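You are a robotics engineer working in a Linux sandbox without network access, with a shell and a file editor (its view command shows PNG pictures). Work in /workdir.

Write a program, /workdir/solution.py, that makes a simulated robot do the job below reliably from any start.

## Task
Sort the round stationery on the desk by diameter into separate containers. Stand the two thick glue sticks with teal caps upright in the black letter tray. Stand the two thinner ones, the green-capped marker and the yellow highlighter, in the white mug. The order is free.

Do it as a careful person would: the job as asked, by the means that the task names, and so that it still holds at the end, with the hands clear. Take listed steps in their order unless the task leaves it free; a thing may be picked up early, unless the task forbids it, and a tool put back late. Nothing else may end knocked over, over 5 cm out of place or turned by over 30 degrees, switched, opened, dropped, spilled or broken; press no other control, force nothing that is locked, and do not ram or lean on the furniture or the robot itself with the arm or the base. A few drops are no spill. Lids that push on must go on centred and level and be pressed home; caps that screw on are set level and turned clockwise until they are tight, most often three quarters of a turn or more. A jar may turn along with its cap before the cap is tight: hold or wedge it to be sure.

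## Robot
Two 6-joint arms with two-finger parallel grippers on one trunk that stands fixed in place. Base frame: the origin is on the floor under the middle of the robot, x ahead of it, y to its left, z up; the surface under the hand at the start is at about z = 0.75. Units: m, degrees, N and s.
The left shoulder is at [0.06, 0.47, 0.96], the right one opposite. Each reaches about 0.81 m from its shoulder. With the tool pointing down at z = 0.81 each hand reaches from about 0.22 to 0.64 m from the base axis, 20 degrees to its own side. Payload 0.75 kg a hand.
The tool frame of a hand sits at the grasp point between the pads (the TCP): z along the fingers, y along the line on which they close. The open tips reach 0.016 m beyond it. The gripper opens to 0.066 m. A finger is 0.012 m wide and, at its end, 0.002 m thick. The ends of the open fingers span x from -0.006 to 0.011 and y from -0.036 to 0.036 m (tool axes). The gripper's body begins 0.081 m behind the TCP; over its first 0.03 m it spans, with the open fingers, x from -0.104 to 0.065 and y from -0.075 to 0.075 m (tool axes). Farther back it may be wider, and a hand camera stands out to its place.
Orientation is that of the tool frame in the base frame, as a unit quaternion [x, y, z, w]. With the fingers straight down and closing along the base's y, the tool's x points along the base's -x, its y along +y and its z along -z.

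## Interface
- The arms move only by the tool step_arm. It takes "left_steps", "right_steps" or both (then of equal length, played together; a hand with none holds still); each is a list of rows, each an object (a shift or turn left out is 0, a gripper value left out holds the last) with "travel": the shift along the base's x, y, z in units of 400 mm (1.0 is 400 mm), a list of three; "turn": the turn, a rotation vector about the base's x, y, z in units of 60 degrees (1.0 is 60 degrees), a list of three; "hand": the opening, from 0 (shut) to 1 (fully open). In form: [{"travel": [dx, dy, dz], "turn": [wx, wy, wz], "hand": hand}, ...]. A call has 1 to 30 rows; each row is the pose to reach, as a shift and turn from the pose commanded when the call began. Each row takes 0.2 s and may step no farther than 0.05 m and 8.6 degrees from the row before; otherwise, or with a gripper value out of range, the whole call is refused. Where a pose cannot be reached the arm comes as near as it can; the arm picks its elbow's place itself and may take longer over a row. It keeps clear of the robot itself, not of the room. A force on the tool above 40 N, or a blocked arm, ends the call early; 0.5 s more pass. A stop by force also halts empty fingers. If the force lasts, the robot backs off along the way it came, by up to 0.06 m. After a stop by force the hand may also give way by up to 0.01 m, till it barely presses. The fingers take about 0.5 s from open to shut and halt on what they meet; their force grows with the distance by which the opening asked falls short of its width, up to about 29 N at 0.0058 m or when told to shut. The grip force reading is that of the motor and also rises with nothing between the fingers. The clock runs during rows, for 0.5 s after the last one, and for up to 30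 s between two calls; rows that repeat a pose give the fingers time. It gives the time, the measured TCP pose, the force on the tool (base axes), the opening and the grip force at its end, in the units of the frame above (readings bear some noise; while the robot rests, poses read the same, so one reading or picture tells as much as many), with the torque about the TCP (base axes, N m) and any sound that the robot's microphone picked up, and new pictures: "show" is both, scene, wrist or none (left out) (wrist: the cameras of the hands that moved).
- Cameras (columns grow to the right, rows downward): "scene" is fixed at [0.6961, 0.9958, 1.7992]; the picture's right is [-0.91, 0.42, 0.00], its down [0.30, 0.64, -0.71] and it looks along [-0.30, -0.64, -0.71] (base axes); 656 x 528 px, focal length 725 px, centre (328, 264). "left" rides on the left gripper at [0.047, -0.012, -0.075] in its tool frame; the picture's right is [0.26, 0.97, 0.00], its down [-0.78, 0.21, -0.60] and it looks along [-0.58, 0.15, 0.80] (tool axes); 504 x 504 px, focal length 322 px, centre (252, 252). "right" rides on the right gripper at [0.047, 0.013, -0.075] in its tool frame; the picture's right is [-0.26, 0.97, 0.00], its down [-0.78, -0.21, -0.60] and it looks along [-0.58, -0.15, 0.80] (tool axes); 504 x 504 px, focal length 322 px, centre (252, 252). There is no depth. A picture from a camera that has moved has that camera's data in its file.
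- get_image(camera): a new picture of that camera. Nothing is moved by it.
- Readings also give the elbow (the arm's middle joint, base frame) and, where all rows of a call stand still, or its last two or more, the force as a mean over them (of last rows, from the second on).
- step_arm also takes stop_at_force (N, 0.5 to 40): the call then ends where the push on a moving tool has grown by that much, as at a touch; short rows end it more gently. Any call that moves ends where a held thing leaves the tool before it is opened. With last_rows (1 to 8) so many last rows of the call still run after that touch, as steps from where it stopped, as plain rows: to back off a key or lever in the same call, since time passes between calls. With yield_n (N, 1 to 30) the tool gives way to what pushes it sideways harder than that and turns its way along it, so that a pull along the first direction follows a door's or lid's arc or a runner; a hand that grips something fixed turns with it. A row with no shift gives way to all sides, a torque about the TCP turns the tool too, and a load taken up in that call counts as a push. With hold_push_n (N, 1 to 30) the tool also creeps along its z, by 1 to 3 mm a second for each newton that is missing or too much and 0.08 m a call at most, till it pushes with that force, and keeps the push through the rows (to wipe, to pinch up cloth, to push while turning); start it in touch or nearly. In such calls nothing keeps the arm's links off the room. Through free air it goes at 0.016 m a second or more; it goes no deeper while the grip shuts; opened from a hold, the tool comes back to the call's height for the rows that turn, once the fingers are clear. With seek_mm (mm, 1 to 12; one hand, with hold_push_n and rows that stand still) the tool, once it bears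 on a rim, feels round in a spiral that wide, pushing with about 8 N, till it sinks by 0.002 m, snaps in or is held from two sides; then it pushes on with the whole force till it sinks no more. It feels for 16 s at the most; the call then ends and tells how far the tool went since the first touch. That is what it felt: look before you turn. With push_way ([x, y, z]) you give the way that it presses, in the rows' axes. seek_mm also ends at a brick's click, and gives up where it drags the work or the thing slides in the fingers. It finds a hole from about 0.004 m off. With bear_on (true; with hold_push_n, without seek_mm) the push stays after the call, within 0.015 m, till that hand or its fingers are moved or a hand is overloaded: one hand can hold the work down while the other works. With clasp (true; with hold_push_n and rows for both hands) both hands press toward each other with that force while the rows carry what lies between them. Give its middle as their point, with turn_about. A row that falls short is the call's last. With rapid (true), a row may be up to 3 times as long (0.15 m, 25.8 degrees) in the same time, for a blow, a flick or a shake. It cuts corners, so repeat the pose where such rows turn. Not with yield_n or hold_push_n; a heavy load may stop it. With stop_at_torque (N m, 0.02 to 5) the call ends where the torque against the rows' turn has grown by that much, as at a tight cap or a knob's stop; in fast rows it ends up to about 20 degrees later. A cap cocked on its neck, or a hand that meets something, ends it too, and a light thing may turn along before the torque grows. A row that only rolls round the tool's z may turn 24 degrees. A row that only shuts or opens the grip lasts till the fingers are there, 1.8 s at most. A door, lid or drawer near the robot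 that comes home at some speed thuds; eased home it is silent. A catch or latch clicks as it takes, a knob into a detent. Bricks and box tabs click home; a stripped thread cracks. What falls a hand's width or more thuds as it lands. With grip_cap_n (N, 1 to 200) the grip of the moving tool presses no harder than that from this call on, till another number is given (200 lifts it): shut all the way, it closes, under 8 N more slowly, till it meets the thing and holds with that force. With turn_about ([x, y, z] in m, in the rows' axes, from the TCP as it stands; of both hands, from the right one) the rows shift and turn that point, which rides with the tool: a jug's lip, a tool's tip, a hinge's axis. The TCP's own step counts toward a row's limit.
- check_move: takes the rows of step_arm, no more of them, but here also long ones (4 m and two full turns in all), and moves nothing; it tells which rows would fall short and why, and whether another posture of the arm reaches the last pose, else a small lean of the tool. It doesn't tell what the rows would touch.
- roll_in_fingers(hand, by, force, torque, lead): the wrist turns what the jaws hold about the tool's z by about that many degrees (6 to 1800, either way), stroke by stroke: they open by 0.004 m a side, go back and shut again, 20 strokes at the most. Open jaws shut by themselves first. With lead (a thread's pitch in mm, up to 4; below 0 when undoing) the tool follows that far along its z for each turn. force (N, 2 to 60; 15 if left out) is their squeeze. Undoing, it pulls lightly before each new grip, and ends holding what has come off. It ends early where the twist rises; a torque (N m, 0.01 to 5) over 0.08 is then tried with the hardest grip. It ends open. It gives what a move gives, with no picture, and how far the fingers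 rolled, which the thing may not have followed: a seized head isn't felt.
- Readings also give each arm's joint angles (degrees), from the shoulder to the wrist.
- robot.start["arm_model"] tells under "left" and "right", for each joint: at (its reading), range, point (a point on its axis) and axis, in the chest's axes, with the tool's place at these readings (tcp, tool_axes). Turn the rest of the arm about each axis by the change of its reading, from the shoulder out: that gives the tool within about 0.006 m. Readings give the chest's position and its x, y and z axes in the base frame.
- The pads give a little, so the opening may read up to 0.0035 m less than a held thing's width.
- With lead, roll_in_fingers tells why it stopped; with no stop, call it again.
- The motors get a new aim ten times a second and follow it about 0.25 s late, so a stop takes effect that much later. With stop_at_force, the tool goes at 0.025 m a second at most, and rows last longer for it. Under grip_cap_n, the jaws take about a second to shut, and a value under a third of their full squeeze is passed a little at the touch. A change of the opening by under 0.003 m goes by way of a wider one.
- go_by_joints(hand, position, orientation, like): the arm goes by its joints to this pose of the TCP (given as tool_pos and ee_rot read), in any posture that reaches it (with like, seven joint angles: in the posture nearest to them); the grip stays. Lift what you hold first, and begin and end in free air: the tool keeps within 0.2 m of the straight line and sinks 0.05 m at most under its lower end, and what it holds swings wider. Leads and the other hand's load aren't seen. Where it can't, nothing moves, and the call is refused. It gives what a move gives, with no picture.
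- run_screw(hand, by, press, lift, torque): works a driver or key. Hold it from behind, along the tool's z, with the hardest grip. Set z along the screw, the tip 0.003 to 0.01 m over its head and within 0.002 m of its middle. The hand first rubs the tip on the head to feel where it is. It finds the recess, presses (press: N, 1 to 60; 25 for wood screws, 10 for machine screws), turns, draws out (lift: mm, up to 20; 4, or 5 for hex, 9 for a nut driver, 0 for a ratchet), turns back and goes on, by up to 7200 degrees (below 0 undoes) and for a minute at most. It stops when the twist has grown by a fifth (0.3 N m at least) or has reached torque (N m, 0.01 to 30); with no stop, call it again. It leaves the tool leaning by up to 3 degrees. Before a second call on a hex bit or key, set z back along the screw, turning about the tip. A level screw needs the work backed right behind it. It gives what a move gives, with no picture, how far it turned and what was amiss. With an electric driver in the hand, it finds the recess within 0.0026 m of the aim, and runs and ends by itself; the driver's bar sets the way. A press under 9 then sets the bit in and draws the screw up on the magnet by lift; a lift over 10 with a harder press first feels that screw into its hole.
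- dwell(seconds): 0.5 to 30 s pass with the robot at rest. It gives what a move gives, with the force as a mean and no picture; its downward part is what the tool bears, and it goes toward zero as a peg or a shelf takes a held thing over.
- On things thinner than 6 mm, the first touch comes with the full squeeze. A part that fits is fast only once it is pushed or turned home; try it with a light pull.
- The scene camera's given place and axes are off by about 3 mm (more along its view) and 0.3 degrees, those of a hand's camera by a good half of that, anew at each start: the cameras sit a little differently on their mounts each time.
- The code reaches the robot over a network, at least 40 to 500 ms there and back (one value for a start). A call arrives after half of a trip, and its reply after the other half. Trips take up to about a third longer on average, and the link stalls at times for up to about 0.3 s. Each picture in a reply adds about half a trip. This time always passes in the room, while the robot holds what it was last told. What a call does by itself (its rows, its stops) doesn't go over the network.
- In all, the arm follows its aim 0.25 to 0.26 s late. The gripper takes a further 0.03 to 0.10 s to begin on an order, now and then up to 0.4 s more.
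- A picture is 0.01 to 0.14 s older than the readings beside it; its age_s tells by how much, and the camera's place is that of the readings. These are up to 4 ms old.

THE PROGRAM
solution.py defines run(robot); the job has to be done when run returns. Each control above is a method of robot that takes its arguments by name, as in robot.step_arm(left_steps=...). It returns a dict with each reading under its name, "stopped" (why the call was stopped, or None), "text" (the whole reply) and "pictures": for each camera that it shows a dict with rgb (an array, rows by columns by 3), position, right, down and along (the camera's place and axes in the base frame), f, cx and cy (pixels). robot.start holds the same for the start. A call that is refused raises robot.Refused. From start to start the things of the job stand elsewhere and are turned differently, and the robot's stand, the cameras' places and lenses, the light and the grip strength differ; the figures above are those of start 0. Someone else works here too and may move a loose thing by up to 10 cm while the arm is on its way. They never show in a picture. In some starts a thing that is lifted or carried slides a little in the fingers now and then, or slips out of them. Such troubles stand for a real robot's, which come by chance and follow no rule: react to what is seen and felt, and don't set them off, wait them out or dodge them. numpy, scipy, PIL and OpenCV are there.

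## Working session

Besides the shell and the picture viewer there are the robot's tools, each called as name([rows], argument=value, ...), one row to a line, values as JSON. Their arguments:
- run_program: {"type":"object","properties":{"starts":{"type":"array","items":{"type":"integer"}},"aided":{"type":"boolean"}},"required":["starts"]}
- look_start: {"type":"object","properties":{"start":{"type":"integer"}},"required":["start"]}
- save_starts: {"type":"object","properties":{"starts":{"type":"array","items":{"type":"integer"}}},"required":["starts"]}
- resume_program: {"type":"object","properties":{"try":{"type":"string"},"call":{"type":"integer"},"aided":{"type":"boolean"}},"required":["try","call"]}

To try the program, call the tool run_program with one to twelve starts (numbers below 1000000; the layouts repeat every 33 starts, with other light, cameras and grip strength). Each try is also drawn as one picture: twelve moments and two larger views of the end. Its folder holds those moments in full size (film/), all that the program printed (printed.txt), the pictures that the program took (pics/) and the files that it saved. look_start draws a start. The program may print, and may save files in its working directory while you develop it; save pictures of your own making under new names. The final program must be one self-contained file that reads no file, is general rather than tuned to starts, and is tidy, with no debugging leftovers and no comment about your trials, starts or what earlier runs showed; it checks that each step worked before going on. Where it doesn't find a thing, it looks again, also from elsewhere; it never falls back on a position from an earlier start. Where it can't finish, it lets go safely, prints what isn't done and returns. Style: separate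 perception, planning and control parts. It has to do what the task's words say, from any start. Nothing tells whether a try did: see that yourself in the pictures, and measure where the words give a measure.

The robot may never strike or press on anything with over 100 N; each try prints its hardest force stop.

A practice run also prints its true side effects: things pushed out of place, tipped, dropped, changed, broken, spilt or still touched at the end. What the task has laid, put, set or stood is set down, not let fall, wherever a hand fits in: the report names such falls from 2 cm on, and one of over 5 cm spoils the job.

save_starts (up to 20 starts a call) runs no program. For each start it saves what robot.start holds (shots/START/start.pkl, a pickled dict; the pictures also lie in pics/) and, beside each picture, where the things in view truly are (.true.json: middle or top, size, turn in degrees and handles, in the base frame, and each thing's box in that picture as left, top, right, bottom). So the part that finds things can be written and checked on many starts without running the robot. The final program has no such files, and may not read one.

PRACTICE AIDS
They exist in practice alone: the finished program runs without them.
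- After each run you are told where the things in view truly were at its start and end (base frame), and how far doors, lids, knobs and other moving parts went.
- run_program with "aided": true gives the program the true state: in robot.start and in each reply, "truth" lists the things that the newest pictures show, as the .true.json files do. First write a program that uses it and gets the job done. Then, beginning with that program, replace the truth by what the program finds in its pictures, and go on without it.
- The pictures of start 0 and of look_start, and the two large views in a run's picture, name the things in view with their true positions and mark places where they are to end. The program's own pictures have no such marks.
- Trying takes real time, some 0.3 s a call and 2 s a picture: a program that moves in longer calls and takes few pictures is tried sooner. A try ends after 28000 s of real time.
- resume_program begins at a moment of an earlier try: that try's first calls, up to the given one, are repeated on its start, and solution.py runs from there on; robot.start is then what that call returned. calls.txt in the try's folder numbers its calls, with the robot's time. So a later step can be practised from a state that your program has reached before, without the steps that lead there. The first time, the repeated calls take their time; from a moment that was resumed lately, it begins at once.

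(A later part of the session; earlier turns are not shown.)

```bash
cd /workdir && ls; ls -d runs/* 2>/dev/null | tail -30; cat dev/rebuild.py; cat /tmp/t3.py; cat dev/hook.py; cat dev/replay.py
```

```text
__pycache__
dev
mk.sh
old
pics
runs
shots
solution.py
src
start0
runs/025_start101
runs/025_start106
runs/025_start23
runs/025_start5
runs/026_start112
runs/026_start113
runs/026_start114
runs/026_start115
runs/026_start116
runs/026_start117
runs/026_start118
runs/026_start119
runs/026_start120
runs/026_start121
runs/026_start122
runs/026_start123
runs/027_start124
runs/027_start125
runs/027_start126
runs/027_start127
runs/027_start128
runs/027_start129
runs/027_start130
runs/027_start131
runs/027_start132
runs/027_start133
runs/027_start134
runs/027_start135
runs/028_start113
runs/028_start124
"""Replays perception for a try that kept no log: readings are rebuilt from the cameras' told poses."""
from replay import *
import json
from replay import _short
from PIL import Image
def looks(run): return [int(f.split('/')[-1][:3]) for f in sorted(glob.glob(rdir(run)+'/pics/*_scene.json'))]
def pics(run,k):
    return {c:{**json.load(open(rdir(run)+'/pics/%03d_%s.json'%(k,c))),'rgb':np.array(Image.open(rdir(run)+'/pics/%03d_%s.png'%(k,c)).convert('RGB'))} for c in('scene','left','right')}
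def rebuild(run,start,events,upto,each=None,show=0,flips={}):
    """events: (first look of approach, look after closing, look after release, side)"""
    st=pickle.load(open('/workdir/shots/%d/start.pkl'%start,'rb'));w=World(st)
    mount={s:w.cameras[s].T.copy() for s in SIDES}
    w.observe({**st,'pictures':{'scene':st['pictures']['scene']}});w.lose(w.tray)
    for n,k in enumerate(looks(run)[1:]):
        if k>upto: break
        P=pics(run,k);r={'pictures':P}
        for s in SIDES:
            T=told_pose(P[s])@inv(mount[s]);q,ok=w.chains[s].postures(T,0)
            c=abs(q-w.joints[s]).sum(1)+99*~ok
            if w.held(s): c+=50*(np.sign(q[:,4])!=np.sign(w.joints[s][4]))
            if T[2,3]>1.15: c+=50*(q[:,4]<0)
            q=q[c.argmin() if (k,s) not in flips else 1-c.argmin()]
            r.update({s+'_joint angles':np.insert(np.degrees(q),2,0),s+'_ee_rot':Rotation.from_matrix(T[:3,:3]).as_quat(),s+'_tool_pos':T[:3,3],s+'_width':.066,s+'_grasp_force':0,s+'_contact_force':[0,0,0]})
        for j,(a,b,c,s) in enumerate(events):
            d=[.0235,.0235,.0152,.019][j]
            if a<=k<=c: r[s+'_width']=d+.0225 if k<b else d if k<c else d+(.02 if j<2 else .01)
            if k==c: w.release(w.held(s))
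            if k==b:
                w.read(r);tp=w.tool(s)[:3,3]
                w.grasp(min([t for t in w.things if isinstance(t.shape,Rod) and t.T is not None],key=lambda t:t.shape.distance(carry(inv(t.T),tp[None]))[0]),s)
        if n<2: w.lose(w.monitor)
        if each and each(w,k,r): return w
        w.observe(r)
        if k>=show: print(k,np.degrees(w.joints['right']).round(),re.sub(r' fir.* mon',' mon',_short(w,r)),flush=True)
    return w
E124=[(18,24,39,'left'),(43,52,66,'left'),(72,79,96,'right'),(99,105,140,'right')]
E113=[(18,25,38,'left'),(42,48,63,'left'),(69,75,97,'right'),(101,107,121,'right')]
if __name__=='__main__':
    def each(w,k,r):
        if k==int(sys.argv[3]): trace(w,['mug'])
    s=int(sys.argv[1])
    rebuild({113:'026_start113',124:'027_start124'}[s],s,{113:E113,124:E124}[s],int(sys.argv[2]),each,int(sys.argv[3])-15)
import sys;sys.path.insert(0,'/workdir/dev')
from rebuild import *
keep=pickle.load(open('/tmp/keep124.pkl','rb'))
def fix(w):
    w.marker.shape,w.highlighter.shape=MARKER,HIGHLIGHTER
    for s in w.sticks: s.shape=GLUE_STICK
    return w
for k in (112,114):
    w=fix(copy.deepcopy(keep[k][0]));r=keep[k][1];got={}
    rv=w.revise
    w.revise=lambda t,p:(got.update(p=p),rv(t,p))
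    w.observe(r);P=got['p'];w.lose(w.mug);before=w.save()
    for pic in P:
        w.restore(before);w.aim(pic)
        for T,spread,odd in w.guesses(w.mug,pic):
            w.restore(before);w.place(w.mug,T,spread)
            m=w.follow(w.mug,[pic]);wit=w.mug.witnesses
            m+=w.follow(w.mug,[p for p in P if p is not pic])
            print(k,pic.camera,(w.mug.T[:2,3]/MM).round(),wit,[(x.picture.camera[0],x.shown,x.missed,round(x.share,2)) for x in m],'merit %.0f'%sum(x.shown-2.5*.75*x.missed for x in m))


# ---- development harness
import pickle, time, traceback, builtins
_NAMES={'mug':'mug','marker':'marker pen','highlighter':'highlighter','first glue stick':'glue stick','second glue stick':'glue stick','letter tray':'tray','monitor':'right monitor power key'}
_LINES=[]
def _log(*a): _LINES.append(' '.join(str(x) for x in a))
def _pack(r,k):
    if not isinstance(r,dict): return r
    r=dict(r)
    if r.get('pictures'):
        pickle.dump({c:{**p,'rgb':cv2.imencode('.png',np.ascontiguousarray(p['rgb']))[1].tobytes()} for c,p in r['pictures'].items()},open('look_%03d.pkl'%k,'wb'))
        r['pictures']=k
    return r
class _Rec:
    def __init__(s,robot): s.r=robot;s.start=robot.start;s.Refused=robot.Refused;s.log=[('start',{},_pack(robot.start,0))]
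    def __getattr__(s,n):
        def f(**k):
            try: r=getattr(s.r,n)(**k)
            except s.Refused as e: s.log.append((n,k,str(e)));raise
            s.log.append((n,k,_pack(r,len(s.log))))
            if r.get('stopped') and 'force' in r['stopped']: print('STOP',r['stopped'][:70],r['left_width'],r['right_width'])
            return r
        return f
def _short(w,r):
    out=[]
    for t in w.things:
        tag=t.name[:3]+('@' if t.hand else ':')
        if t.T is None: out.append(tag+'-');continue
        E=w.where(t);c=[]
        for x in r.get('truth',[]):
            if x['name']==_NAMES[t.name]:
                p=np.array(x.get('centre',x.get('top')),float)
                if t is w.mug: p=p-.019*heading(x['yaw']*DEG)-.0475*UP
                if t is w.tray: p=p-.004*UP
                if t is w.monitor: p=p+[-.04,.002,-.116]
                c.append(E[:3,3]-p)
        if t in w.sticks and len(c)==1 and norm(c[0])>.03: c=[]
        e='%.0f,%.0f,%.0f'%tuple(min(c,key=norm)/MM+0) if c else '(%.0f,%.0f,%.0f)'%tuple(E[:3,3]/MM)
        a=np.degrees(np.arccos(np.clip(E[2,2],-1,1)))
        out.append(tag+e.replace('-0','0')+''.join(sorted(c[0].upper() for c in t.witnesses))+('^%d'%a if isinstance(t.shape,Rod) and 3<a and abs(a-90*(not t.shape.stripes))>3 else ''))
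    return ' '.join(out)
def _instrument(n):
    global print
    said=[]
    def print(*a,**k):
        _log('[%d] !!'%n(),*a);m=' '.join(map(str,a))
        if said.count(m)<2: builtins.print('[%d]'%n(),m[:110] if 'Traceback' not in m else m)
        said.append(m)
    ob=World.observe
    def observe(w,r):
        t=time.process_time();ob(w,r);_log(' [%d] look %.0fs'%(n(),time.process_time()-t),_short(w,r))
    World.observe=observe
    gl=Arm.glide
    def glide(a,goal,*x,**y):
        k=n();gl(a,goal,*x,**y);m=twist_between(a.world.tool(a.side),goal)
        _log(' [%d] glide x%d miss %s %.1fdeg'%(n(),n()-k,(m[3:]/MM).round(1),norm(m[:3])/DEG))
    Arm.glide=glide
    eo=Arm.ease_off
    def ease_off(a):
        f,p=a.world.forces[a.side],a.world.told[a.side][:3,3];eo(a)
        print('EASE',np.round(f).tolist(),np.round(a.world.forces[a.side]).tolist(),((a.world.told[a.side][:3,3]-p)/MM).round(1))
    Arm.ease_off=ease_off
    ap=Job.approach
    def approach(j,m):
        T=m.anchor.T@m.goal@(inv(m.rod.T) if m.rod.hand else np.eye(4))
        _log('[%d] %s %s %s cost %.1f tilt %.0f q %s route %d open %.0f at %s'%(n(),'SET' if m.rod.hand else 'PICK',m.rod.name,m.side,m.cost,np.degrees(np.arccos(np.clip(-T[2,2],-1,1))*-np.sign(T[2,0])),np.degrees(m.posture).round().astype(int),len(m.route),m.opening/MM,(T[:3,3]/MM).round().astype(int)),'in '+m.anchor.name,'LEEWAY'*bool(m.leeway))
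        def held():
            if m.rod.hand: _log('   held',(m.rod.T[:3,3]/MM).round(1),'%.1f'%np.degrees(np.arctan2(m.rod.T[0,2],m.rod.T[2,2])),'width %.1f'%(j.world.openings[m.side]/MM))
        held();ap(j,m);held()
    Job.approach=approach
    sl=Imprint.slide
    def slide(s,*a):
        r=sl(s,*a)
        if r: print('SLID %.1fdeg'%np.degrees(np.arctan2(r[0][0,2],r[0][2,2])),((r[0]@np.r_[s.PADS,1])[:3]-s.PADS).round(4)/MM)
        return r
    Imprint.slide=slide
    pv=Planner.plan_view
    def plan_view(p,side,point,tried):
        r=pv(p,side,point,tried);_log('[%d] VIEW'%n(),side,(point/MM).round(),r[0] is not None);return r
    Planner.plan_view=plan_view
_run=run
def run(robot):
    rec=_Rec(robot);_instrument(lambda:len(rec.log)-1)
    try: _run(rec)
    except Exception: print(traceback.format_exc())
    finally: pickle.dump(rec.log,open('log.pkl','wb'));open('trace.txt','w').write('\n'.join(_LINES)+'\n')
from tr import *
import re,time,copy
np.set_printoptions(precision=2,suppress=True,linewidth=170)
_h=open('/workdir/dev/hook.py').read();exec(_h[_h.index('_NAMES='):_h.index('_LINES')]);exec(_h[_h.index('def _short'):_h.index('def _instrument')])
def rdir(run): return '/workdir/runs/'+run
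def getlog(run): return pickle.load(open(rdir(run)+'/log.pkl','rb'))
def unpack(run,r):
    r=dict(r)
    if isinstance(r.get('pictures'),int):
        P=pickle.load(open(rdir(run)+'/look_%03d.pkl'%r['pictures'],'rb'))
        r['pictures']={c:{**p,'rgb':cv2.imdecode(np.frombuffer(p['rgb'],'u1'),1)} for c,p in P.items()}
    return r
def replay(run,upto=10**9,show=False,each=None,w=None,frm=0):
    """perception only; grasp and release are inferred from the calls"""
    L=getlog(run)
    if w is None:
        st=unpack(run,L[0][2]);w=World(st);w.observe({**st,'pictures':{'scene':st['pictures']['scene']}});w.lose(w.tray);w.lose(w.monitor)
        if show: print(' [0]',_short(w,st))
    for k,(n,a,r) in enumerate(L):
        if k<=frm or isinstance(r,str): continue
        if k>upto: break
        side=next((s for s in SIDES if s+'_steps' in a),None);rows=a.get('%s_steps'%side,[{}]);hands=[x['hand'] for x in rows if 'hand' in x]
        if hands and hands[-1]>0 and w.held(side): w.release(w.held(side))
        if isinstance(r['pictures'],int):
            if sum(isinstance(x[2],dict) and isinstance(x[2]['pictures'],int) for x in L[1:k])<1+(run>'014'): w.lose(w.monitor)
            r=unpack(run,r);t=time.process_time()
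            if each and each(w,k,r): return w
            w.observe(r)
            if show: print(' [%d] %.0fs'%(k,time.process_time()-t),_short(w,r),flush=True)
        else: w.read(r)
        if hands and hands[-1]==0 and w.openings[side]>.008:
            tp=w.tool(side)[:3,3];rod=min([t for t in w.things if isinstance(t.shape,Rod) and t.T is not None],key=lambda t:t.shape.distance(carry(inv(t.T),tp[None]))[0]);w.grasp(rod,side)
        for s in SIDES:
            if w.held(s) and w.openings[s]<w.held(s).shape.radius: w.lose(w.held(s))
    return w
def reply(run,k): return unpack(run,getlog(run)[k][2])
if __name__=='__main__':
    replay(sys.argv[1],int(sys.argv[2]) if len(sys.argv)>2 else 10**9,True)
```

```bash
cd /workdir && cat src/2_shapes.py src/3_pictures.py
```

```text
# ---------------------------------------------------------------- perception: the things' shapes
#
# Each shape gives its distance field (for occlusion and for planning) and its outline as seen from an eye.
# An outline is one row per mark: place (3), tangent (3), outward direction (3), bulge, ridge width.
# A mark of width 0 is a step down in the shape's colour channel, one of width EITHER a step up or down,
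# any other is a ridge of that width.
# Each shape also tells: the channel in which it shows and its contrast there, how far its true outline may lie
# from the model's (slack), what share of its marks show in a clear view (clean), whether it is round about its z,
# and how far above its origin a camera should aim (focus).

EITHER = -1.0


def marks(place, tangent, outward, bulge=0.0, width=0.0):
    rows = np.zeros((len(place), 11))
    rows[:, :3], rows[:, 3:6], rows[:, 6:9], rows[:, 9], rows[:, 10] = place, tangent, outward, bulge, width
    return rows


def line_marks(a, b, outward, spacing, width=0.0):
    a, b = np.asarray(a, float), np.asarray(b, float)
    count = max(int(norm(b - a) / spacing), 2)
    return marks(a + ((np.arange(count) + 0.5) / count)[:, None] * (b - a), unit(b - a), outward, 0, width)


def ring_marks(radius, z, angles, outward=None, bulge=0.0, width=0.0):
    radial = heading(angles)
    return marks(radius * radial + z * UP, np.cross(UP, radial), radial if outward is None else outward, bulge, width)


def box_outline(low, high, eye, spacing, inset=0.0):
    """The edges of a box that part a face turned toward the eye from one turned away."""
    corners, rows = np.array([low, high], float), []
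    for k in range(3):
        i, j = (k + 1) % 3, (k + 2) % 3
        for a, b in ((0, 0), (0, 1), (1, 0), (1, 1)):
            if ((eye[i] > corners[a, i]) == bool(a)) != ((eye[j] > corners[b, j]) == bool(b)):
                ends, outward = corners.copy(), np.zeros(3)
                ends[:, i], ends[:, j] = corners[a, i], corners[b, j]
                ends[:, k] += inset, -inset
                outward[[i, j]] = 2 * a - 1, 2 * b - 1
                if ends[1, k] > ends[0, k]:
                    rows.append(line_marks(ends[0], ends[1], outward, spacing))
    return np.vstack(rows) if rows else np.zeros((0, 11))


@dataclass
class Rod:
    """A pen or glue stick: origin in its middle, z toward its cap."""
    length: float
    radius: float
    channel: str
    contrast: float
    bands: tuple            # coloured stretches from the foot: (from, to, radius)
    rounding: float         # of the cap's edge
    stripes: tuple = ()     # thin coloured rings that show only from near by: (at, width)
    can_stand: bool = False
    slack, clean, is_round, focus = 0.4 * MM, 0.86, True, 0.02

    def distance(self, points):
        return tube_distance(points, -1, self.radius, -self.length / 2, self.length / 2)

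    def outline(self, eye):
        facing, off_axis, rows = np.arctan2(eye[1], eye[0]), np.hypot(eye[0], eye[1]), []
        spread = np.arccos(min(self.radius / max(off_axis, 1e-9), 1))
        near = facing + np.linspace(-0.7, 0.7, 7) * spread
        far = facing + np.pi + np.linspace(-0.7, 0.7, 7) * (np.pi - spread)
        for start, end, radius in self.bands:
            low, high = start - self.length / 2, end - self.length / 2
            top = end >= self.length
            for side in heading([facing - spread, facing + spread]):
                rows.append(line_marks(radius * side + (low + MM) * UP,
                                       radius * side + (high - MM - top * self.rounding) * UP, side, 4 * MM))
            for z, way, is_end, bulge in ((low, -1, start <= 0, 0), (high, 1, top, top * self.rounding)):
                face_seen = is_end and (eye[2] - z) * way > 0
                rows.append(ring_marks(radius - bulge, z - bulge, far if face_seen else near,
                                       None if face_seen else way * UP, bulge))
        if off_axis > 4.5 * (eye @ eye):
            rows += [ring_marks(self.radius, at - self.length / 2, near, UP, 0, width) for at, width in self.stripes]
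        return np.vstack(rows)

    def rests(self):
        """The ways it can rest on a level surface."""
        standing = [pose(p=self.length / 2 * UP)] if self.can_stand else []
        return standing + [pose(lying(yaw), self.radius * UP) for yaw in np.arange(0, 360, 10) * DEG]

    def balls(self):
        """Middles and radii of balls that fill it from end to end."""
        z = np.linspace(-1, 1, 12) * (self.length / 2 - self.radius)
        return z[:, None] * UP, np.full(12, self.radius)


class Mug:
    """Origin in the middle of its foot. The handle may be at any of the yaws that pictures have not ruled out."""
    channel, contrast, slack, clean, is_round, focus = "light", 0.06, 0.4 * MM, 0.75, True, 0.09
    radius, inner, height, floor = 0.0395, 0.035, 0.0955, 0.010
    YAWS = np.arange(0, 360, 5) * DEG
    HANDLE = np.array([(47, 81), (52, 82), (57, 81), (61, 79), (65, 76), (68, 71), (71, 65), (72, 58), (72, 52),
                       (71, 46), (69, 40), (66, 35), (62, 30), (58, 25), (54, 22), (50, 19), (46, 17)]) * MM

    def __init__(self):
        self.weigh_handle(np.zeros(len(self.YAWS)))

    def weigh_handle(self, evidence):
        self.evidence = evidence
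        possible = self.YAWS[evidence > evidence.max() - 8]
        self.to_handle = np.arccos(np.cos(self.YAWS[:, None] - possible).max(1))

    def distance(self, points):
        radial, yaw = np.hypot(points[..., 0], points[..., 1]), np.arctan2(points[..., 1], points[..., 0])
        aside = np.interp(yaw, self.YAWS, self.to_handle, period=2 * np.pi)
        beside = np.stack([radial * np.cos(aside), radial * np.sin(aside), points[..., 2]], -1)
        return np.min([tube_distance(points, self.inner, self.radius, 0, self.height),
                       tube_distance(points, -1, self.radius, 0, self.floor),
                       box_distance(beside, (0.05, 0, 0.025), (0.068, 0, 0.077)) - 0.010], 0)

    def outline(self, eye):
        return ring_marks(0.038, 0.0952, np.arange(0, 360, 7.5) * DEG, width=0.0035)

    def rests(self):
        return [pose()]

    def leans(self, rod):
        """Poses of a rod that stands in the mug and leans on its rim."""
        poses = []
        for yaw in np.arange(0, 360, 15) * DEG:
            for foot in np.array([-1, -0.3, 0.4]) * (self.inner - rod.radius):
                lean = np.arctan2(self.inner - rod.radius - foot, self.height - self.floor)
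                R = turn(2, yaw) @ turn(1, lean)
                middle = foot * heading(yaw) + (self.floor + rod.radius * np.sin(lean)) * UP + R[:, 2] * rod.length / 2
                poses += [pose(R, middle), pose(R @ turn(1, np.pi), middle)]
        return poses


class Tray:
    """Origin under the middle of its floor; the long sides run along y, and the front at -y is open."""
    channel, contrast, slack, clean, is_round, focus = "dark", 0.4, 4 * MM, 0.75, False, 0.03
    half, height, floor, gap = np.array([0.1245, 0.1695]), 0.065, 0.004, 0.095

    def distance(self, points):
        rim = box_distance(points[..., :2], -self.half, self.half)
        return box_distance(np.stack([rim, points[..., 2]], -1), (-0.004, 0), (0.003, self.height))

    def outline(self, eye):
        rows = []
        for outward in heading(np.array([0, 90, 180, 270]) * DEG):
            along, top = np.cross(UP, outward), (self.height - MM) * UP
            out, aside = abs(outward[:2]) @ self.half, (abs(along[:2]) @ self.half - 0.01) * along
            rim, foot, is_near = (out + 0.0015) * outward, (out - 0.002) * outward, eye @ outward > out
            if outward[1] > -0.5:
                edges = [(rim + top - aside, rim + top + aside, is_near)]
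            else:
                gap, sill = self.gap * along, foot + 0.005 * UP
                edges = [(foot + k * gap + 0.012 * UP, rim + k * gap + top, True) for k in (1, -1)]
                edges += [(rim + k * gap + top, rim + k * aside + top, True) for k in (1, -1)]
                edges += [] if is_near else [(sill - gap, sill + gap, True)]
            edges += [(foot - aside, foot + aside, False)] if is_near else []
            rows += [line_marks(a, b, outward + UP * (not is_near), 0.01, EITHER * either) for a, b, either in edges]
        return np.vstack(rows)

    def rests(self):
        return [pose(turn(2, yaw)) for yaw in np.arange(0, 360, 6) * DEG]


class Monitor:
    """Origin on the desk under the screen's near edge; x runs along the screen, y is the way it faces."""
    channel, contrast, slack, clean, is_round, focus = "dark", 0.4, 4 * MM, 0.6, False, 0.15
    panel = (0.003, -0.015, 0.109), (0.53, -0.002, 0.403)
    behind = [((0.10, -0.10, 0), (0.42, 0, 0.40)), ((0.13, -0.15, 0), (0.42, 0.11, 0.04)),
              ((0.13, -0.42, 0), (0.75, -0.10, 0.55))]

    def distance(self, points):
        return np.min([box_distance(points, *box) for box in [self.panel] + self.behind], 0)

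    def outline(self, eye):
        rows = box_outline(*self.panel, eye, 0.01, 0.004)
        return rows[rows[:, 0] < 0.2]

    def rests(self):
        return [pose(turn(2, yaw)) for yaw in np.arange(-12, 13, 4) * DEG]


GLUE_STICK = Rod(0.097, 0.012, "teal", 0.15, ((0.0598, 0.097, 0.0117),), 0.0022, ((0.018, 0.003),), can_stand=True)
MARKER = Rod(0.135, 0.009, "green", 0.12, ((0.0, 0.0071, 0.0079), (0.0885, 0.135, 0.0083)), 0.0033)
HIGHLIGHTER = Rod(0.122, 0.0083, "yellow", 0.25, ((0.0086, 0.0769, 0.0076), (0.0804, 0.122, 0.0081)), 0.003)


# ---------------------------------------------------------------- perception: pictures

def told_pose(data):
    axes = np.array([data["right"], data["down"], data["along"]]).T
    return pose(Rotation.from_matrix(axes).as_matrix(), data["position"])


class Picture:
    """One picture, split into the colour channels in which the things stand out."""

    FINGER = np.array([(x, y, z) for xs, ys, z in [((-4, 9), (-2, 4), 18), ((-26, 24), (1, 25), -32),
                                                   ((-33, 34), (1, 28), -50), ((-25, 25), (1, 28), -70)]
                       for x in xs for y in ys]) * MM

    def __init__(self, camera, data):
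        self.camera = camera
        self.T = self.told = told_pose(data)
        self.f, self.centre = data["f"], np.array([data["cx"], data["cy"]]) - 0.5
        rgb = cv2.GaussianBlur(np.asarray(data["rgb"], np.float32), (0, 0), 0.7)
        self.size = np.array(rgb.shape[1::-1])
        r, g, b = np.moveaxis(rgb / self.white(rgb), -1, 0)
        light = (r + g + b) / 3
        self.channels = {
            "light": np.minimum(np.minimum(r, g), b),
            "dark": -np.log(light + 0.2),
            "teal": np.maximum(np.minimum(g, b) - r - 0.6 * abs(g - b), 0),
            "green": np.maximum(g - np.maximum(r, b) - 0.6 * abs(r - b), 0),
            "yellow": np.maximum(np.minimum(r, g) - b - abs(r - 1.1 * g), 0)}
        self.bright = np.maximum(np.maximum(r, g), b)
        self.usable = np.ones(light.shape, np.float32)
        self.arm_depth = np.full(light.shape, 9, np.float32)
        self.blurred = {}

    @staticmethod
    def white(rgb):
        """The desk's colour: the median of the bright pixels that have little colour."""
        pixels = rgb[::4, ::4].reshape(-1, 3)
        plain = pixels[pixels.min(1) >= 0.6 * pixels.max(1)]
        level = plain.sum(1)
        return np.maximum(np.median(plain[level >= 0.65 * np.percentile(level, 97)], 0), 1).astype(np.float32)

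    def project(self, points):
        """Pixels and depths of points in the base frame."""
        local = (points - self.T[:3, 3]) @ self.T[:3, :3]
        return self.f * local[..., :2] / np.maximum(local[..., 2:], 5 * MM) + self.centre, local[..., 2]

    def rays(self, pixels):
        flat = (np.asarray(pixels, float) - self.centre) / self.f
        return np.concatenate([flat, np.ones_like(flat[..., :1])], -1) @ self.T[:3, :3].T

    def blank_robot(self, balls, fingers=None):
        """Notes where the arms (balls) and this hand's fingers (tool, opening) are; black pixels there are unusable."""
        mask = np.zeros(self.usable.shape, np.uint8)
        middles, radii = (np.concatenate(parts) for parts in zip(*balls))
        pixels, depths = self.project(middles)
        for k in np.argsort(-depths)[:np.sum(depths > 0.06)]:
            centre, scale = pixels[k].astype(int).tolist(), self.f / depths[k]
            cv2.circle(mask, centre, int(scale * (radii[k] + 0.02)), 1, -1)
            cv2.circle(self.arm_depth, centre, int(scale * (radii[k] + 0.008)), depths[k], -1)
        if fingers is not None:
            tool, opening = fingers
            for way in (1, -1):
                corners = (self.FINGER + (0, opening / 2, 0)) * (1, way, 1)
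                local = carry(inv(self.told) @ tool, corners)
                pixels = self.f * local[:, :2] / np.maximum(local[:, 2:], 3 * MM) + self.centre
                cv2.fillConvexPoly(mask, cv2.convexHull(pixels.astype(np.int32)), 1)
            mask = cv2.dilate(mask, np.ones((9, 9), np.uint8))
        self.usable = 1 - cv2.dilate(mask & (self.bright < 0.33), np.ones((5, 5), np.uint8)).astype(np.float32)

    @staticmethod
    def read(image, pixels, outside=None):
        """The image's values at these pixels; beyond its border, the nearest value or else outside."""
        flat = pixels.reshape(-1, pixels.shape[-2], 2).astype(np.float32)
        border = cv2.BORDER_REPLICATE if outside is None else cv2.BORDER_CONSTANT
        parts = [cv2.remap(image, part, None, cv2.INTER_LINEAR, borderMode=border, borderValue=outside or 0)
                 for part in np.array_split(flat, len(flat) // 30000 + 1)]
        return np.concatenate(parts).reshape(pixels.shape[:-1] + image.shape[2:])

    def response(self, shape, pixels, normals, widths, blur=0):
        """How strongly marks show at these pixels (1 is a clear mark), and whether they are in view."""
        if (shape.channel, blur) not in self.blurred:
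            plain = self.channels[shape.channel]
            self.blurred[shape.channel, blur] = cv2.GaussianBlur(plain, (0, 0), blur) if blur else plain
        image = self.blurred[shape.channel, blur]
        step = normals * np.hypot(np.maximum(widths, 1.5), 1.5 * blur)[..., None]
        inner, outer = self.read(image, pixels - step), self.read(image, pixels + step)
        strength = np.where(widths < 0, abs(inner - outer), inner - outer)
        if np.any(widths > 0):
            strength = np.where(widths > 0, self.read(image, pixels) - (inner + outer) / 2, strength)
        return strength / shape.contrast, self.read(self.usable, pixels, outside=0) > 0.99


class Outline:
    """A shape's marks at one pose, as they fall into one picture."""

    def __init__(self, picture, shape, T, hidden=None):
        self.picture, self.shape = picture, shape
        eye = picture.T[:3, 3]
        rows = shape.outline((eye - T[:3, 3]) @ T[:3, :3])
        places = carry(T, rows[:, :3])
        pixels, depths = picture.project(places)
        tangents, outwards = (picture.project(places + 1e-4 * ways @ T[:3, :3].T)[0] - pixels
                              for ways in (rows[:, 3:6], rows[:, 6:9]))
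        normals = unit(tangents[:, ::-1] * (1, -1))
        normals *= np.where(np.sum(normals * outwards, 1, keepdims=True) < 0, -1, 1)
        self.count = len(rows)
        keep = (depths > 0.03) & np.all(abs(pixels - picture.centre) < 0.5 * picture.size + 80, 1)
        if hidden is not None and keep.any():
            keep[keep] = ~hidden(places[keep], eye)
        self.places, self.normals, self.depths = places[keep], normals[keep], depths[keep]
        self.scale = picture.f / self.depths
        self.bulge = self.normals * (rows[keep, 9] * self.scale)[:, None]
        self.pixels, self.widths = pixels[keep] + self.bulge, rows[keep, 10] * self.scale

    def motion(self, pivot):
        """The marks' pixel shift for a unit twist of the shape about pivot (marks x 2 x 6)."""
        R, flat = self.picture.T[:3, :3], (self.pixels - self.picture.centre) / self.picture.f
        slope = (R.T[:2] - flat[:, :, None] * R[:, 2]) * self.scale[:, None, None]
        return np.concatenate([np.cross((self.places - pivot)[:, None], slope), slope], -1)

    def score(self, pixels, blur):
        """Summed evidence for each set of mark positions; a mark in view that does not show counts against it."""
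        strength, seen = self.picture.response(self.shape, pixels, self.normals, self.widths, blur)
        return np.sum(seen * (np.tanh(strength * (1 + 0.3 * blur)) - 0.15), -1)

    def measure(self, reach):
        """For each mark: how far along its normal it shows best, whether it shows, whether it is in view."""
        if not len(self.pixels):
            return np.zeros(0), np.zeros(0, bool), np.zeros(0, bool)
        offsets = np.arange(-reach - 0.5, reach + 0.75, 0.5)
        strength, seen = self.picture.response(
            self.shape, self.pixels + offsets[:, None, None] * self.normals, self.normals, self.widths)
        before, at, after = strength[:-2], strength[1:-1], strength[2:]
        peaks = np.where((at >= before) & (at > after) & seen[1:-1], at, 0)
        nearness = 1 - 0.5 * (offsets[1:-1, None] / reach) ** 2
        best = np.argmax(np.minimum(peaks, 2) * nearness, 0), np.arange(len(self.pixels))
        curve = np.minimum(before[best] - 2 * at[best] + after[best], -1e-9)
        fine = np.clip(0.5 * (before[best] - after[best]) / curve, -0.5, 0.5)
        is_clear = self.depths < self.picture.read(self.picture.arm_depth, self.pixels)
        return offsets[1:-1][best[0]] + 0.5 * fine, peaks[best] > 0.35, seen[len(offsets) // 2] & is_clear


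def anneal(score, size, spread, rng, finest=1.0):
    """The draw from a standard normal law that scores best; a draw of 1 moves things by spread pixels."""
    draws, width = np.zeros((1, size)), 1.2
    while width * spread > finest:
        count = 1500 if len(draws) == 1 and spread > 8 else 400
        draws = np.vstack([draws, draws[np.arange(count) % len(draws)] + width * rng.normal(size=(count, size))])
        scores = score(draws, int(np.clip(width * spread / 5, 0, 6))) - 0.25 * np.sum(draws ** 2, 1)
        draws, width = draws[np.argsort(-scores)[:16]], 0.45 * width
    return draws[0]


def best_twist(outlines, pivot, covariance, rng):
    """The common twist about pivot, drawn from covariance, at which the outlines show best."""
    root = np.linalg.cholesky(covariance + 1e-12 * np.eye(6))
    motions = [outline.motion(pivot) @ root for outline in outlines]

    def score(draws, blur):
        return sum(outline.score(outline.pixels + (draws @ motion.reshape(-1, 6).T).reshape(len(draws), -1, 2), blur)
                   for outline, motion in zip(outlines, motions))

    return root @ anneal(score, 6, np.sqrt(np.mean(np.sum(np.concatenate(motions) ** 2, (1, 2)))), rng)


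class Match:
    """A shape fitted to a picture, starting from the pose T whose uncertainty is covariance."""

    def __init__(self, picture, shape, T, covariance, hidden, rng):
        self.picture, self.T = picture, T
        self.shown = self.missed = self.share = 0
        outline = Outline(picture, shape, T, hidden)
        if len(outline.pixels) < 8:
            return
        twist = best_twist([outline], T[:3, 3], covariance, rng)
        stiffness = inv(covariance + 1e-12 * np.eye(6))
        for reach in (5, 3, 2):
            self.T = twisted(T, twist)
            outline = Outline(picture, shape, self.T, hidden)
            offsets, found, seen = outline.measure(reach)
            if found.sum() < 6:
                self.missed = int(seen.sum())
                return
            slopes = np.einsum("ni,nij->nj", outline.normals, outline.motion(self.T[:3, 3]))
            noise, step = np.hypot(0.6, shape.slack * outline.scale), np.zeros(6)
            for limit in (3 * reach, 2 * reach, 4):
                trust = np.clip(1 - ((offsets - slopes @ step) / (limit * noise)) ** 2, 0, 1) ** 2
                weights = found * trust / noise ** 2 * min(1, 15 / found.sum())
                step = np.linalg.solve(stiffness + slopes.T * weights @ slopes,
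                                       slopes.T @ (weights * offsets) - stiffness @ twist)
            twist = twist + step
        good = found & (abs(offsets - slopes @ step) < 2 * noise)
        self.local = carry(inv(self.T), outline.places[good])
        self.normals, self.weights = outline.normals[good], weights[good]
        self.pixels = (outline.pixels - outline.bulge + offsets[:, None] * outline.normals)[good]
        self.T = twisted(T, twist)
        self.shown, self.missed = int(good.sum()), int((seen & ~good).sum())
        self.share = self.shown / outline.count

    @property
    def quality(self):
        return self.shown / max(self.shown + self.missed, 1)

    def equations(self, T, pivot):
        """Weighted slopes (for a twist about pivot) and misses of the marks, were the shape at T."""
        places, picture = carry(T, self.local), self.picture
        pixels, depths = picture.project(places)
        R, flat = picture.T[:3, :3], (pixels - picture.centre) / picture.f
        slope = self.normals @ R.T[:2] - np.sum(self.normals * flat, 1)[:, None] * R[:, 2]
        slope *= (picture.f / depths)[:, None]
        root = np.sqrt(self.weights)
        return (np.hstack([np.cross(places - pivot, slope), slope]) * root[:, None],
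                np.sum(self.normals * (self.pixels - pixels), 1) * root)


class Imprint:
    """The edges of colour and print on a held rod, as its hand sees them. Later pictures tell how it has slid."""

    SLIDE = np.array([9 * DEG, 5 * MM, 5 * MM])     # the usual turn about the tool's y, and shifts along its x and z
    PADS = np.array([0.0025, 0, 0.008])

    def __init__(self, picture, shape, held, mount):
        self.shape, self.mount = shape, mount
        pixels = np.mgrid[0:picture.size[0]:2, 0:picture.size[1]:2].T
        rays = np.dstack([(pixels - picture.centre) / picture.f, np.ones(pixels.shape[:2])]) @ mount[:3, :3].T
        depths, gaps = np.full(rays.shape[:2], 0.03), np.ones(rays.shape[:2])
        nearest = depths
        for _ in range(50):
            gap = shape.distance(carry(inv(held), mount[:3, 3] + depths[..., None] * rays))
            nearest, gaps = np.where(gap < gaps, depths, nearest), np.minimum(gap, gaps)
            depths = depths + np.where(gap > 0.2 * MM, np.maximum(gap, MM), 0)
        edges = self.edges_in(picture)[::2, ::2]
        keep = (gaps < 2.5 * MM) & (norm(edges, axis=-1) * picture.usable[::2, ::2] > 0.5)
        self.points, self.edges = mount[:3, 3] + nearest[keep, None] * rays[keep], edges[keep]

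    def edges_in(self, picture):
        """Steps in the rod's colour, and in brightness either way (at twice their angle), each 1 at most."""
        def steps(image, faint):
            down, right = np.gradient(cv2.GaussianBlur(image, (0, 0), 1))
            return (right + 1j * down) / np.hypot(np.hypot(right, down), faint)

        tint = picture.channels[self.shape.channel] / (picture.bright + 0.15)
        colour = steps(np.tanh(tint / self.shape.contrast), 0.15)
        light = steps(np.log(picture.channels["light"] + 0.05), 0.04) ** 2
        return np.dstack([colour.real, colour.imag, light.real, light.imag]).astype(np.float32)

    def motion(self, slides):
        R = turn(1, slides[..., 0])
        return pose(R, self.PADS - R @ self.PADS + np.insert(slides[..., 1:], 1, 0, -1))

    def slide(self, picture, hidden, rng):
        """The rod's motion in the tool's frame and its covariance (turn, x, z); None if it is not seen to have slid."""
        seen = ~hidden(carry(picture.T @ inv(self.mount), self.points), picture.T[:3, 3])
        if seen.sum() < 40 + 0.6 * len(seen):
            return None
        points, edges, image = self.points[seen], self.edges[seen], self.edges_in(picture)

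        def pixels(draws):
            local = carry(inv(self.mount) @ self.motion(draws * self.SLIDE), points)
            return picture.f * local[..., :2] / np.maximum(local[..., 2:], 5 * MM) + picture.centre

        def score(draws, blur):
            found = Picture.read(cv2.GaussianBlur(image, (0, 0), blur + 0.1), pixels(draws), outside=0)
            return 12 * (1 + 0.4 * blur) * np.sum(found * edges, (1, 2)) / np.sum(edges ** 2)

        draw = anneal(score, 3, 30, rng, finest=0.3)
        stayed, slid = score(np.array([np.zeros(3), draw]), 0)
        shifts = (pixels(draw + 0.01 * np.eye(3)) - pixels(draw)) / 0.01
        across = heading(np.arctan2(edges[:, 3], edges[:, 2]) / 2)[:, :2]
        slopes = np.sum(shifts * across, -1) * norm(edges[:, 2:], axis=1)
        covariance = inv(slopes @ slopes.T * 6 / len(points) + np.eye(3)) * np.outer(self.SLIDE, self.SLIDE)
        return (self.motion(draw * self.SLIDE), covariance) if slid - draw @ draw / 4 > max(stayed + 1.2, 3.5) else None


def occlusion(distance):
    """Turns a distance field into a test of which points it hides from an eye."""
    def hidden(points, eye):
        ways, lengths = unit(eye - points), norm(eye - points, axis=1)
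        gone, hit = np.full(len(points), 2 * MM), np.zeros(len(points), bool)
        active = np.arange(len(points))
        for _ in range(30):
            gap = distance(points[active] + gone[active, None] * ways[active])
            hit[active] = gap < 0.7 * MM
            gone[active] += np.maximum(gap, 2 * MM)
            active = active[~hit[active] & (gone[active] < lengths[active])]
            if not len(active):
                break
        return hit
    return hidden


def handle_evidence(picture, mug, T, hidden):
    """For each yaw: how well a handle there fits the picture. Smooth pixels speak against it."""
    eye, radial = picture.T[:3, 3], heading(mug.YAWS)[:, None]
    places = T[:3, 3] + radial * mug.HANDLE[:, :1] + UP * mug.HANDLE[:, 1:]
    tangents = unit(np.gradient(places, axis=1))
    across, sideways = unit(np.cross(tangents, places - eye)), np.cross(UP, radial)
    half = np.hypot(0.0065 * np.sum(across * sideways, -1), 0.0043 * np.sum(across * np.cross(tangents, sideways), -1))
    pixels, depths = picture.project(places)
    seen = (depths > 0.05) & (picture.read(picture.usable, pixels, outside=0) > 0.99)
    seen[seen] = ~hidden(places[seen], eye)
    edges = []
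    for way in (1, -1):
        side = picture.project(places + way * half[..., None] * across)[0]
        normals = unit(side - pixels)
        levels = picture.read(picture.channels["light"], side + np.arange(-2, 3)[:, None, None, None] * normals)
        edges.append(abs(levels[2:] - levels[:-2]).max(0))
    return np.sum(seen * (np.tanh(np.sqrt(edges[0] * edges[1]) / 0.04) - 0.5), 1)


def colour_spots(picture, shape):
    """The middle and the area (pixels) of each patch that has this rod's colour."""
    mask = (picture.channels[shape.channel] > 0.55 * shape.contrast).astype(np.uint8)
    _, _, stats, middles = cv2.connectedComponentsWithStats(mask)
    return [(middle, area) for middle, area in zip(middles[1:], stats[1:, cv2.CC_STAT_AREA]) if area >= 15]


def sweep(picture, shape, anchors, half, step, count):
    """The few poses that show best when each anchor pose is shifted over a level grid."""
    steps = np.arange(-half, half + step / 2, step)
    shifts = np.stack(np.meshgrid(steps, steps, [0.0]), -1).reshape(-1, 3)
    found = []
    for T in anchors:
        outline = Outline(picture, shape, T)
        if len(outline.pixels) >= 8:
            pixels = picture.project(outline.places + shifts[:, None])[0] + outline.bulge
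            scores = outline.score(pixels, int(np.clip(0.35 * step * np.median(outline.scale), 0, 6)))
            found.append((scores.max() / outline.count, shifted(T, shifts[scores.argmax()])))
    best = []
    for score, T in sorted(found, key=lambda entry: -entry[0]):
        if score > 0.05 and len(best) < count and all(
                norm(T[:3, 3] - B[:3, 3]) > 0.01 + 4 * step or np.sum(T[:3, :3] * B[:3, :3]) < 2.8 for B in best):
            best.append(T)
    return best
```

```bash
cd /workdir && cat runs/028_start124/printed.txt; tail -40 runs/028_start124/trace.txt | cut -c1-220; echo; cat runs/027_start124/printed.txt; sed -n 95,150p runs/027_start124/calls.txt | cut -c1-200; ls runs/027_start124/pics | tr '\n' ' ' | sed 's/_[a-z]*\.\(json\|png\)//g' | tr ' ' '\n' | uniq | tr '\n' ' '
```

```text
[29] EASE [3.0, -3.0, 10.0] [8.0, -6.0, 0.0] [ 0.4 -0.2  0.2]
[46] SLID -0.8deg [2.  0.  2.3]
[48] SLID -0.5deg [2.6 0.  3.7]
[50] EASE [2.0, -5.0, 13.0] [-4.0, 3.0, -0.0] [ 0.4 -0.3  0.3]
[53] EASE [3.0, -4.0, 11.0] [-4.0, 5.0, -1.0] [0.  0.1 0.3]
[65] EASE [-12.0, -5.0, 11.0] [6.0, 6.0, -3.0] [1.  0.6 0.1]
[95] SLID 0.0deg [-1.2  0.   1.2]
[113] Done: the glue sticks stand in the letter tray and the pens in the mug.
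[65] !! EASE [-12.0, -5.0, 11.0] [6.0, 6.0, -3.0] [1.  0.6 0.1]
 [65] glide x2 miss [-1.7 -0.8 -2. ] 0.7deg
 [66] look 0s mug:-3,1,1LS mar:-2,1,0LS hig:-2,1,0LRS fir:-4,1,1S sec:-3,1,1S let:-2,2,0LS mon:(558,-213,750)S
 [68] look 1s mug:-3,1,1LS mar:-2,1,0LS hig@-2,1,-1LRS fir:-4,1,1S sec:-3,1,1S let:-2,2,0LS mon:(558,-213,750)S
 [69] glide x1 miss [0.  0.9 1.5] 0.3deg
 [70] look 1s mug:-3,1,1L mar:-2,1,0LS hig@-2,1,0RS fir:-4,1,1S sec:-3,1,1S let:-2,2,0LS mon:(558,-213,750)S
[70] SET highlighter right cost 3.1 tilt -36 q [ 35  37  56  18  54 148] route 2 open 27 at [559 -70 862] in mug 
   held [-25.9   0.1  33.4] 127.9 width 15.6
 [73] look 1s mug:-3,1,1LRS mar:-2,1,0LS hig@-1,2,1R^15 fir:-4,1,1 sec:-3,1,1 let:(449,360,750)LR mon:(558,-213,750)S
 [74] glide x1 miss [-1.   1.1 -0.5] 0.1deg
 [75] look 1s mug:-3,1,1LRS mar:-2,1,0LS hig@-3,2,0R^15 fir:-4,1,1S sec:-3,1,1 let:-2,2,0LS mon:(558,-213,750)S
 [76] glide x1 miss [ 0.2 -0.4 -0.4] 0.1deg
 [77] look 1s mug:-3,1,1LR mar:-2,1,0LS hig@-2,2,0R^15 fir:-4,1,1S sec:-3,1,1S let:-2,2,0LS mon:(558,-213,750)S
   held [-26.1   0.3  33.2] 127.9 width 15.6
 [79] glide x1 miss [-0.3  0.6  4.6] 0.5deg
 [80] look 0s mug:-3,1,1LRS mar:-2,0,0LRS hig:-2,1,1LR^21 fir:-4,1,1 sec:-3,1,1 let:-2,1,0LS mon:(558,-213,750)S
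[81] PICK marker right cost 3.4 tilt 7 q [ 50   9 105  -4  60  35] route 1 open 40 at [ 354 -169  767] in marker 
 [83] look 0s mug:-3,1,1LRS mar:-2,0,0LRS hig:-2,1,0LRS^22 fir:-4,1,1 sec:-3,1,1 let:-2,1,0LS mon:-1,2,0S
 [85] glide x2 miss [-0.1 -1.4 -0.2] 0.3deg
 [86] look 0s mug:-3,1,1LRS mar:-2,0,0LRS hig:-2,1,0LS^22 fir:-4,1,1S sec:-3,1,1S let:-2,1,0LS mon:(558,-213,750)S
 [87] glide x1 miss [-0.9  0.2 -0.8] 0.4deg
 [88] look 0s mug:-3,1,1LS mar:-2,0,0LRS hig:-2,1,0LS^22 fir:-4,1,1S sec:-3,1,1S let:-2,1,0LS mon:(558,-213,750)S
 [90] look 1s mug:-3,1,1LS mar@-2,0,1LRS hig:-2,1,0LS^22 fir:-4,1,1S sec:-3,1,1S let:-2,1,0LS mon:(558,-213,750)S
 [91] glide x1 miss [-1.7  1.1  1.6] 0.2deg
 [92] look 1s mug:-3,2,1LS mar@-2,-1,1LRS hig:-2,1,0LS^22 fir:-4,1,1 sec:(413,292,803) let:(449,360,750)LS mon:(558,-213,750)S
[92] SET marker right cost 2.7 tilt -72 q [ 50  33  77 -84  47 -78] route 1 open 28 at [574 -93 868] in mug 
   held [-38.8  -0.3  13.4] 98.3 width 19.0
[95] !! SLID 0.0deg [-1.2  0.   1.2]
 [95] look 1s mug:-3,2,1LRS mar@-2,1,2S^8 hig:-2,1,0LRS^22 fir:-4,1,1 sec:-3,1,1 let:(449,360,750)L mon:(558,-213,750)S
 [98] glide x3 miss [ 1.2 -0.4  1.1] 0.3deg
 [99] look 1s mug:-3,2,1LS mar@-2,2,2R^9 hig:-2,1,1R^22 fir:-4,1,1S sec:-3,1,1S let:-2,2,0LS mon:(558,-213,750)S
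 [101] glide x2 miss [1.  1.3 0.5] 0.2deg
 [102] look 1s mug:-3,2,1L mar@-3,3,1R^10 hig:-2,1,1LR^22 fir:-4,1,1S sec:-3,1,1S let:-2,2,0LS mon:(558,-213,750)S
   held [-39.4  -0.8  13.3] 99.2 width 17.2
 [104] glide x1 miss [1.3 0.4 2.8] 0.9deg
 [105] look 2s mug:-3,0,1LRS mar:0,1,-1RS^19 hig:-2,0,0LRS^26 fir:-4,0,1 sec:-3,0,1 let:(449,359,750)LS mon:-1,1,0S
 [108] look 1s mug:-3,0,1LRS mar:0,1,-1RS^19 hig:-2,0,0LRS^26 fir:-4,0,1 sec:-3,0,1 let:(449,359,750)LRS mon:(558,-214,750)RS
[108] VIEW left [448. 358. 823.] True
 [111] look 0s mug:-3,1,1RS mar:0,2,-1RS^19 hig:-2,0,0RS^26 fir:-4,0,1L sec:-3,0,1L let:-2,1,0LRS mon:(558,-214,750)RS
[113] !! Done: the glue sticks stand in the letter tray and the pens in the mug.

the mug is not where it was
Done: the glue sticks stand in the letter tray and the pens in the mug.
95 209.1 s step_arm
96 209.9 s step_arm
97 214.9 s step_arm
98 215.8 s step_arm
99 221.8 s step_arm
100 226.6 s step_arm
101 227.5 s step_arm
102 231.3 s step_arm
103 232.2 s step_arm
104 238.3 s step_arm
105 239.2 s step_arm
106 258.0 s step_arm
107 259.1 s step_arm
108 265.9 s step_arm
109 268.2 s step_arm
110 271.5 s step_arm
111 272.4 s step_arm
112 282.1 s step_arm
113 292.9 s step_arm
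114 294.7 s go_by_joints
115 295.6 s step_arm
116 298.3 s step_arm
117 300.2 s go_by_joints
118 301.2 s step_arm
119 304.9 s go_by_joints
120 306.1 s step_arm
121 308.9 s step_arm
122 309.8 s step_arm
123 314.1 s step_arm
124 315.0 s step_arm
125 315.9 s step_arm
126 318.9 s step_arm
127 319.8 s step_arm
128 322.5 s step_arm
129 326.0 s step_arm
130 326.9 s step_arm
131 330.3 s go_by_joints
132 331.6 s step_arm
133 332.5 s step_arm
134 334.4 s step_arm
135 335.7 s go_by_joints
136 336.6 s step_arm
137 338.6 s go_by_joints
138 339.7 s step_arm
000 006 012 018 020 022 024 026 029 031 034 039 043 047 050 052 054 057 060 063 066 072 075 077 079 081 086 090 093 096 099 101 103 105 107 110 112 114 121 122 125 128 132 135 137 140 143 146 
```

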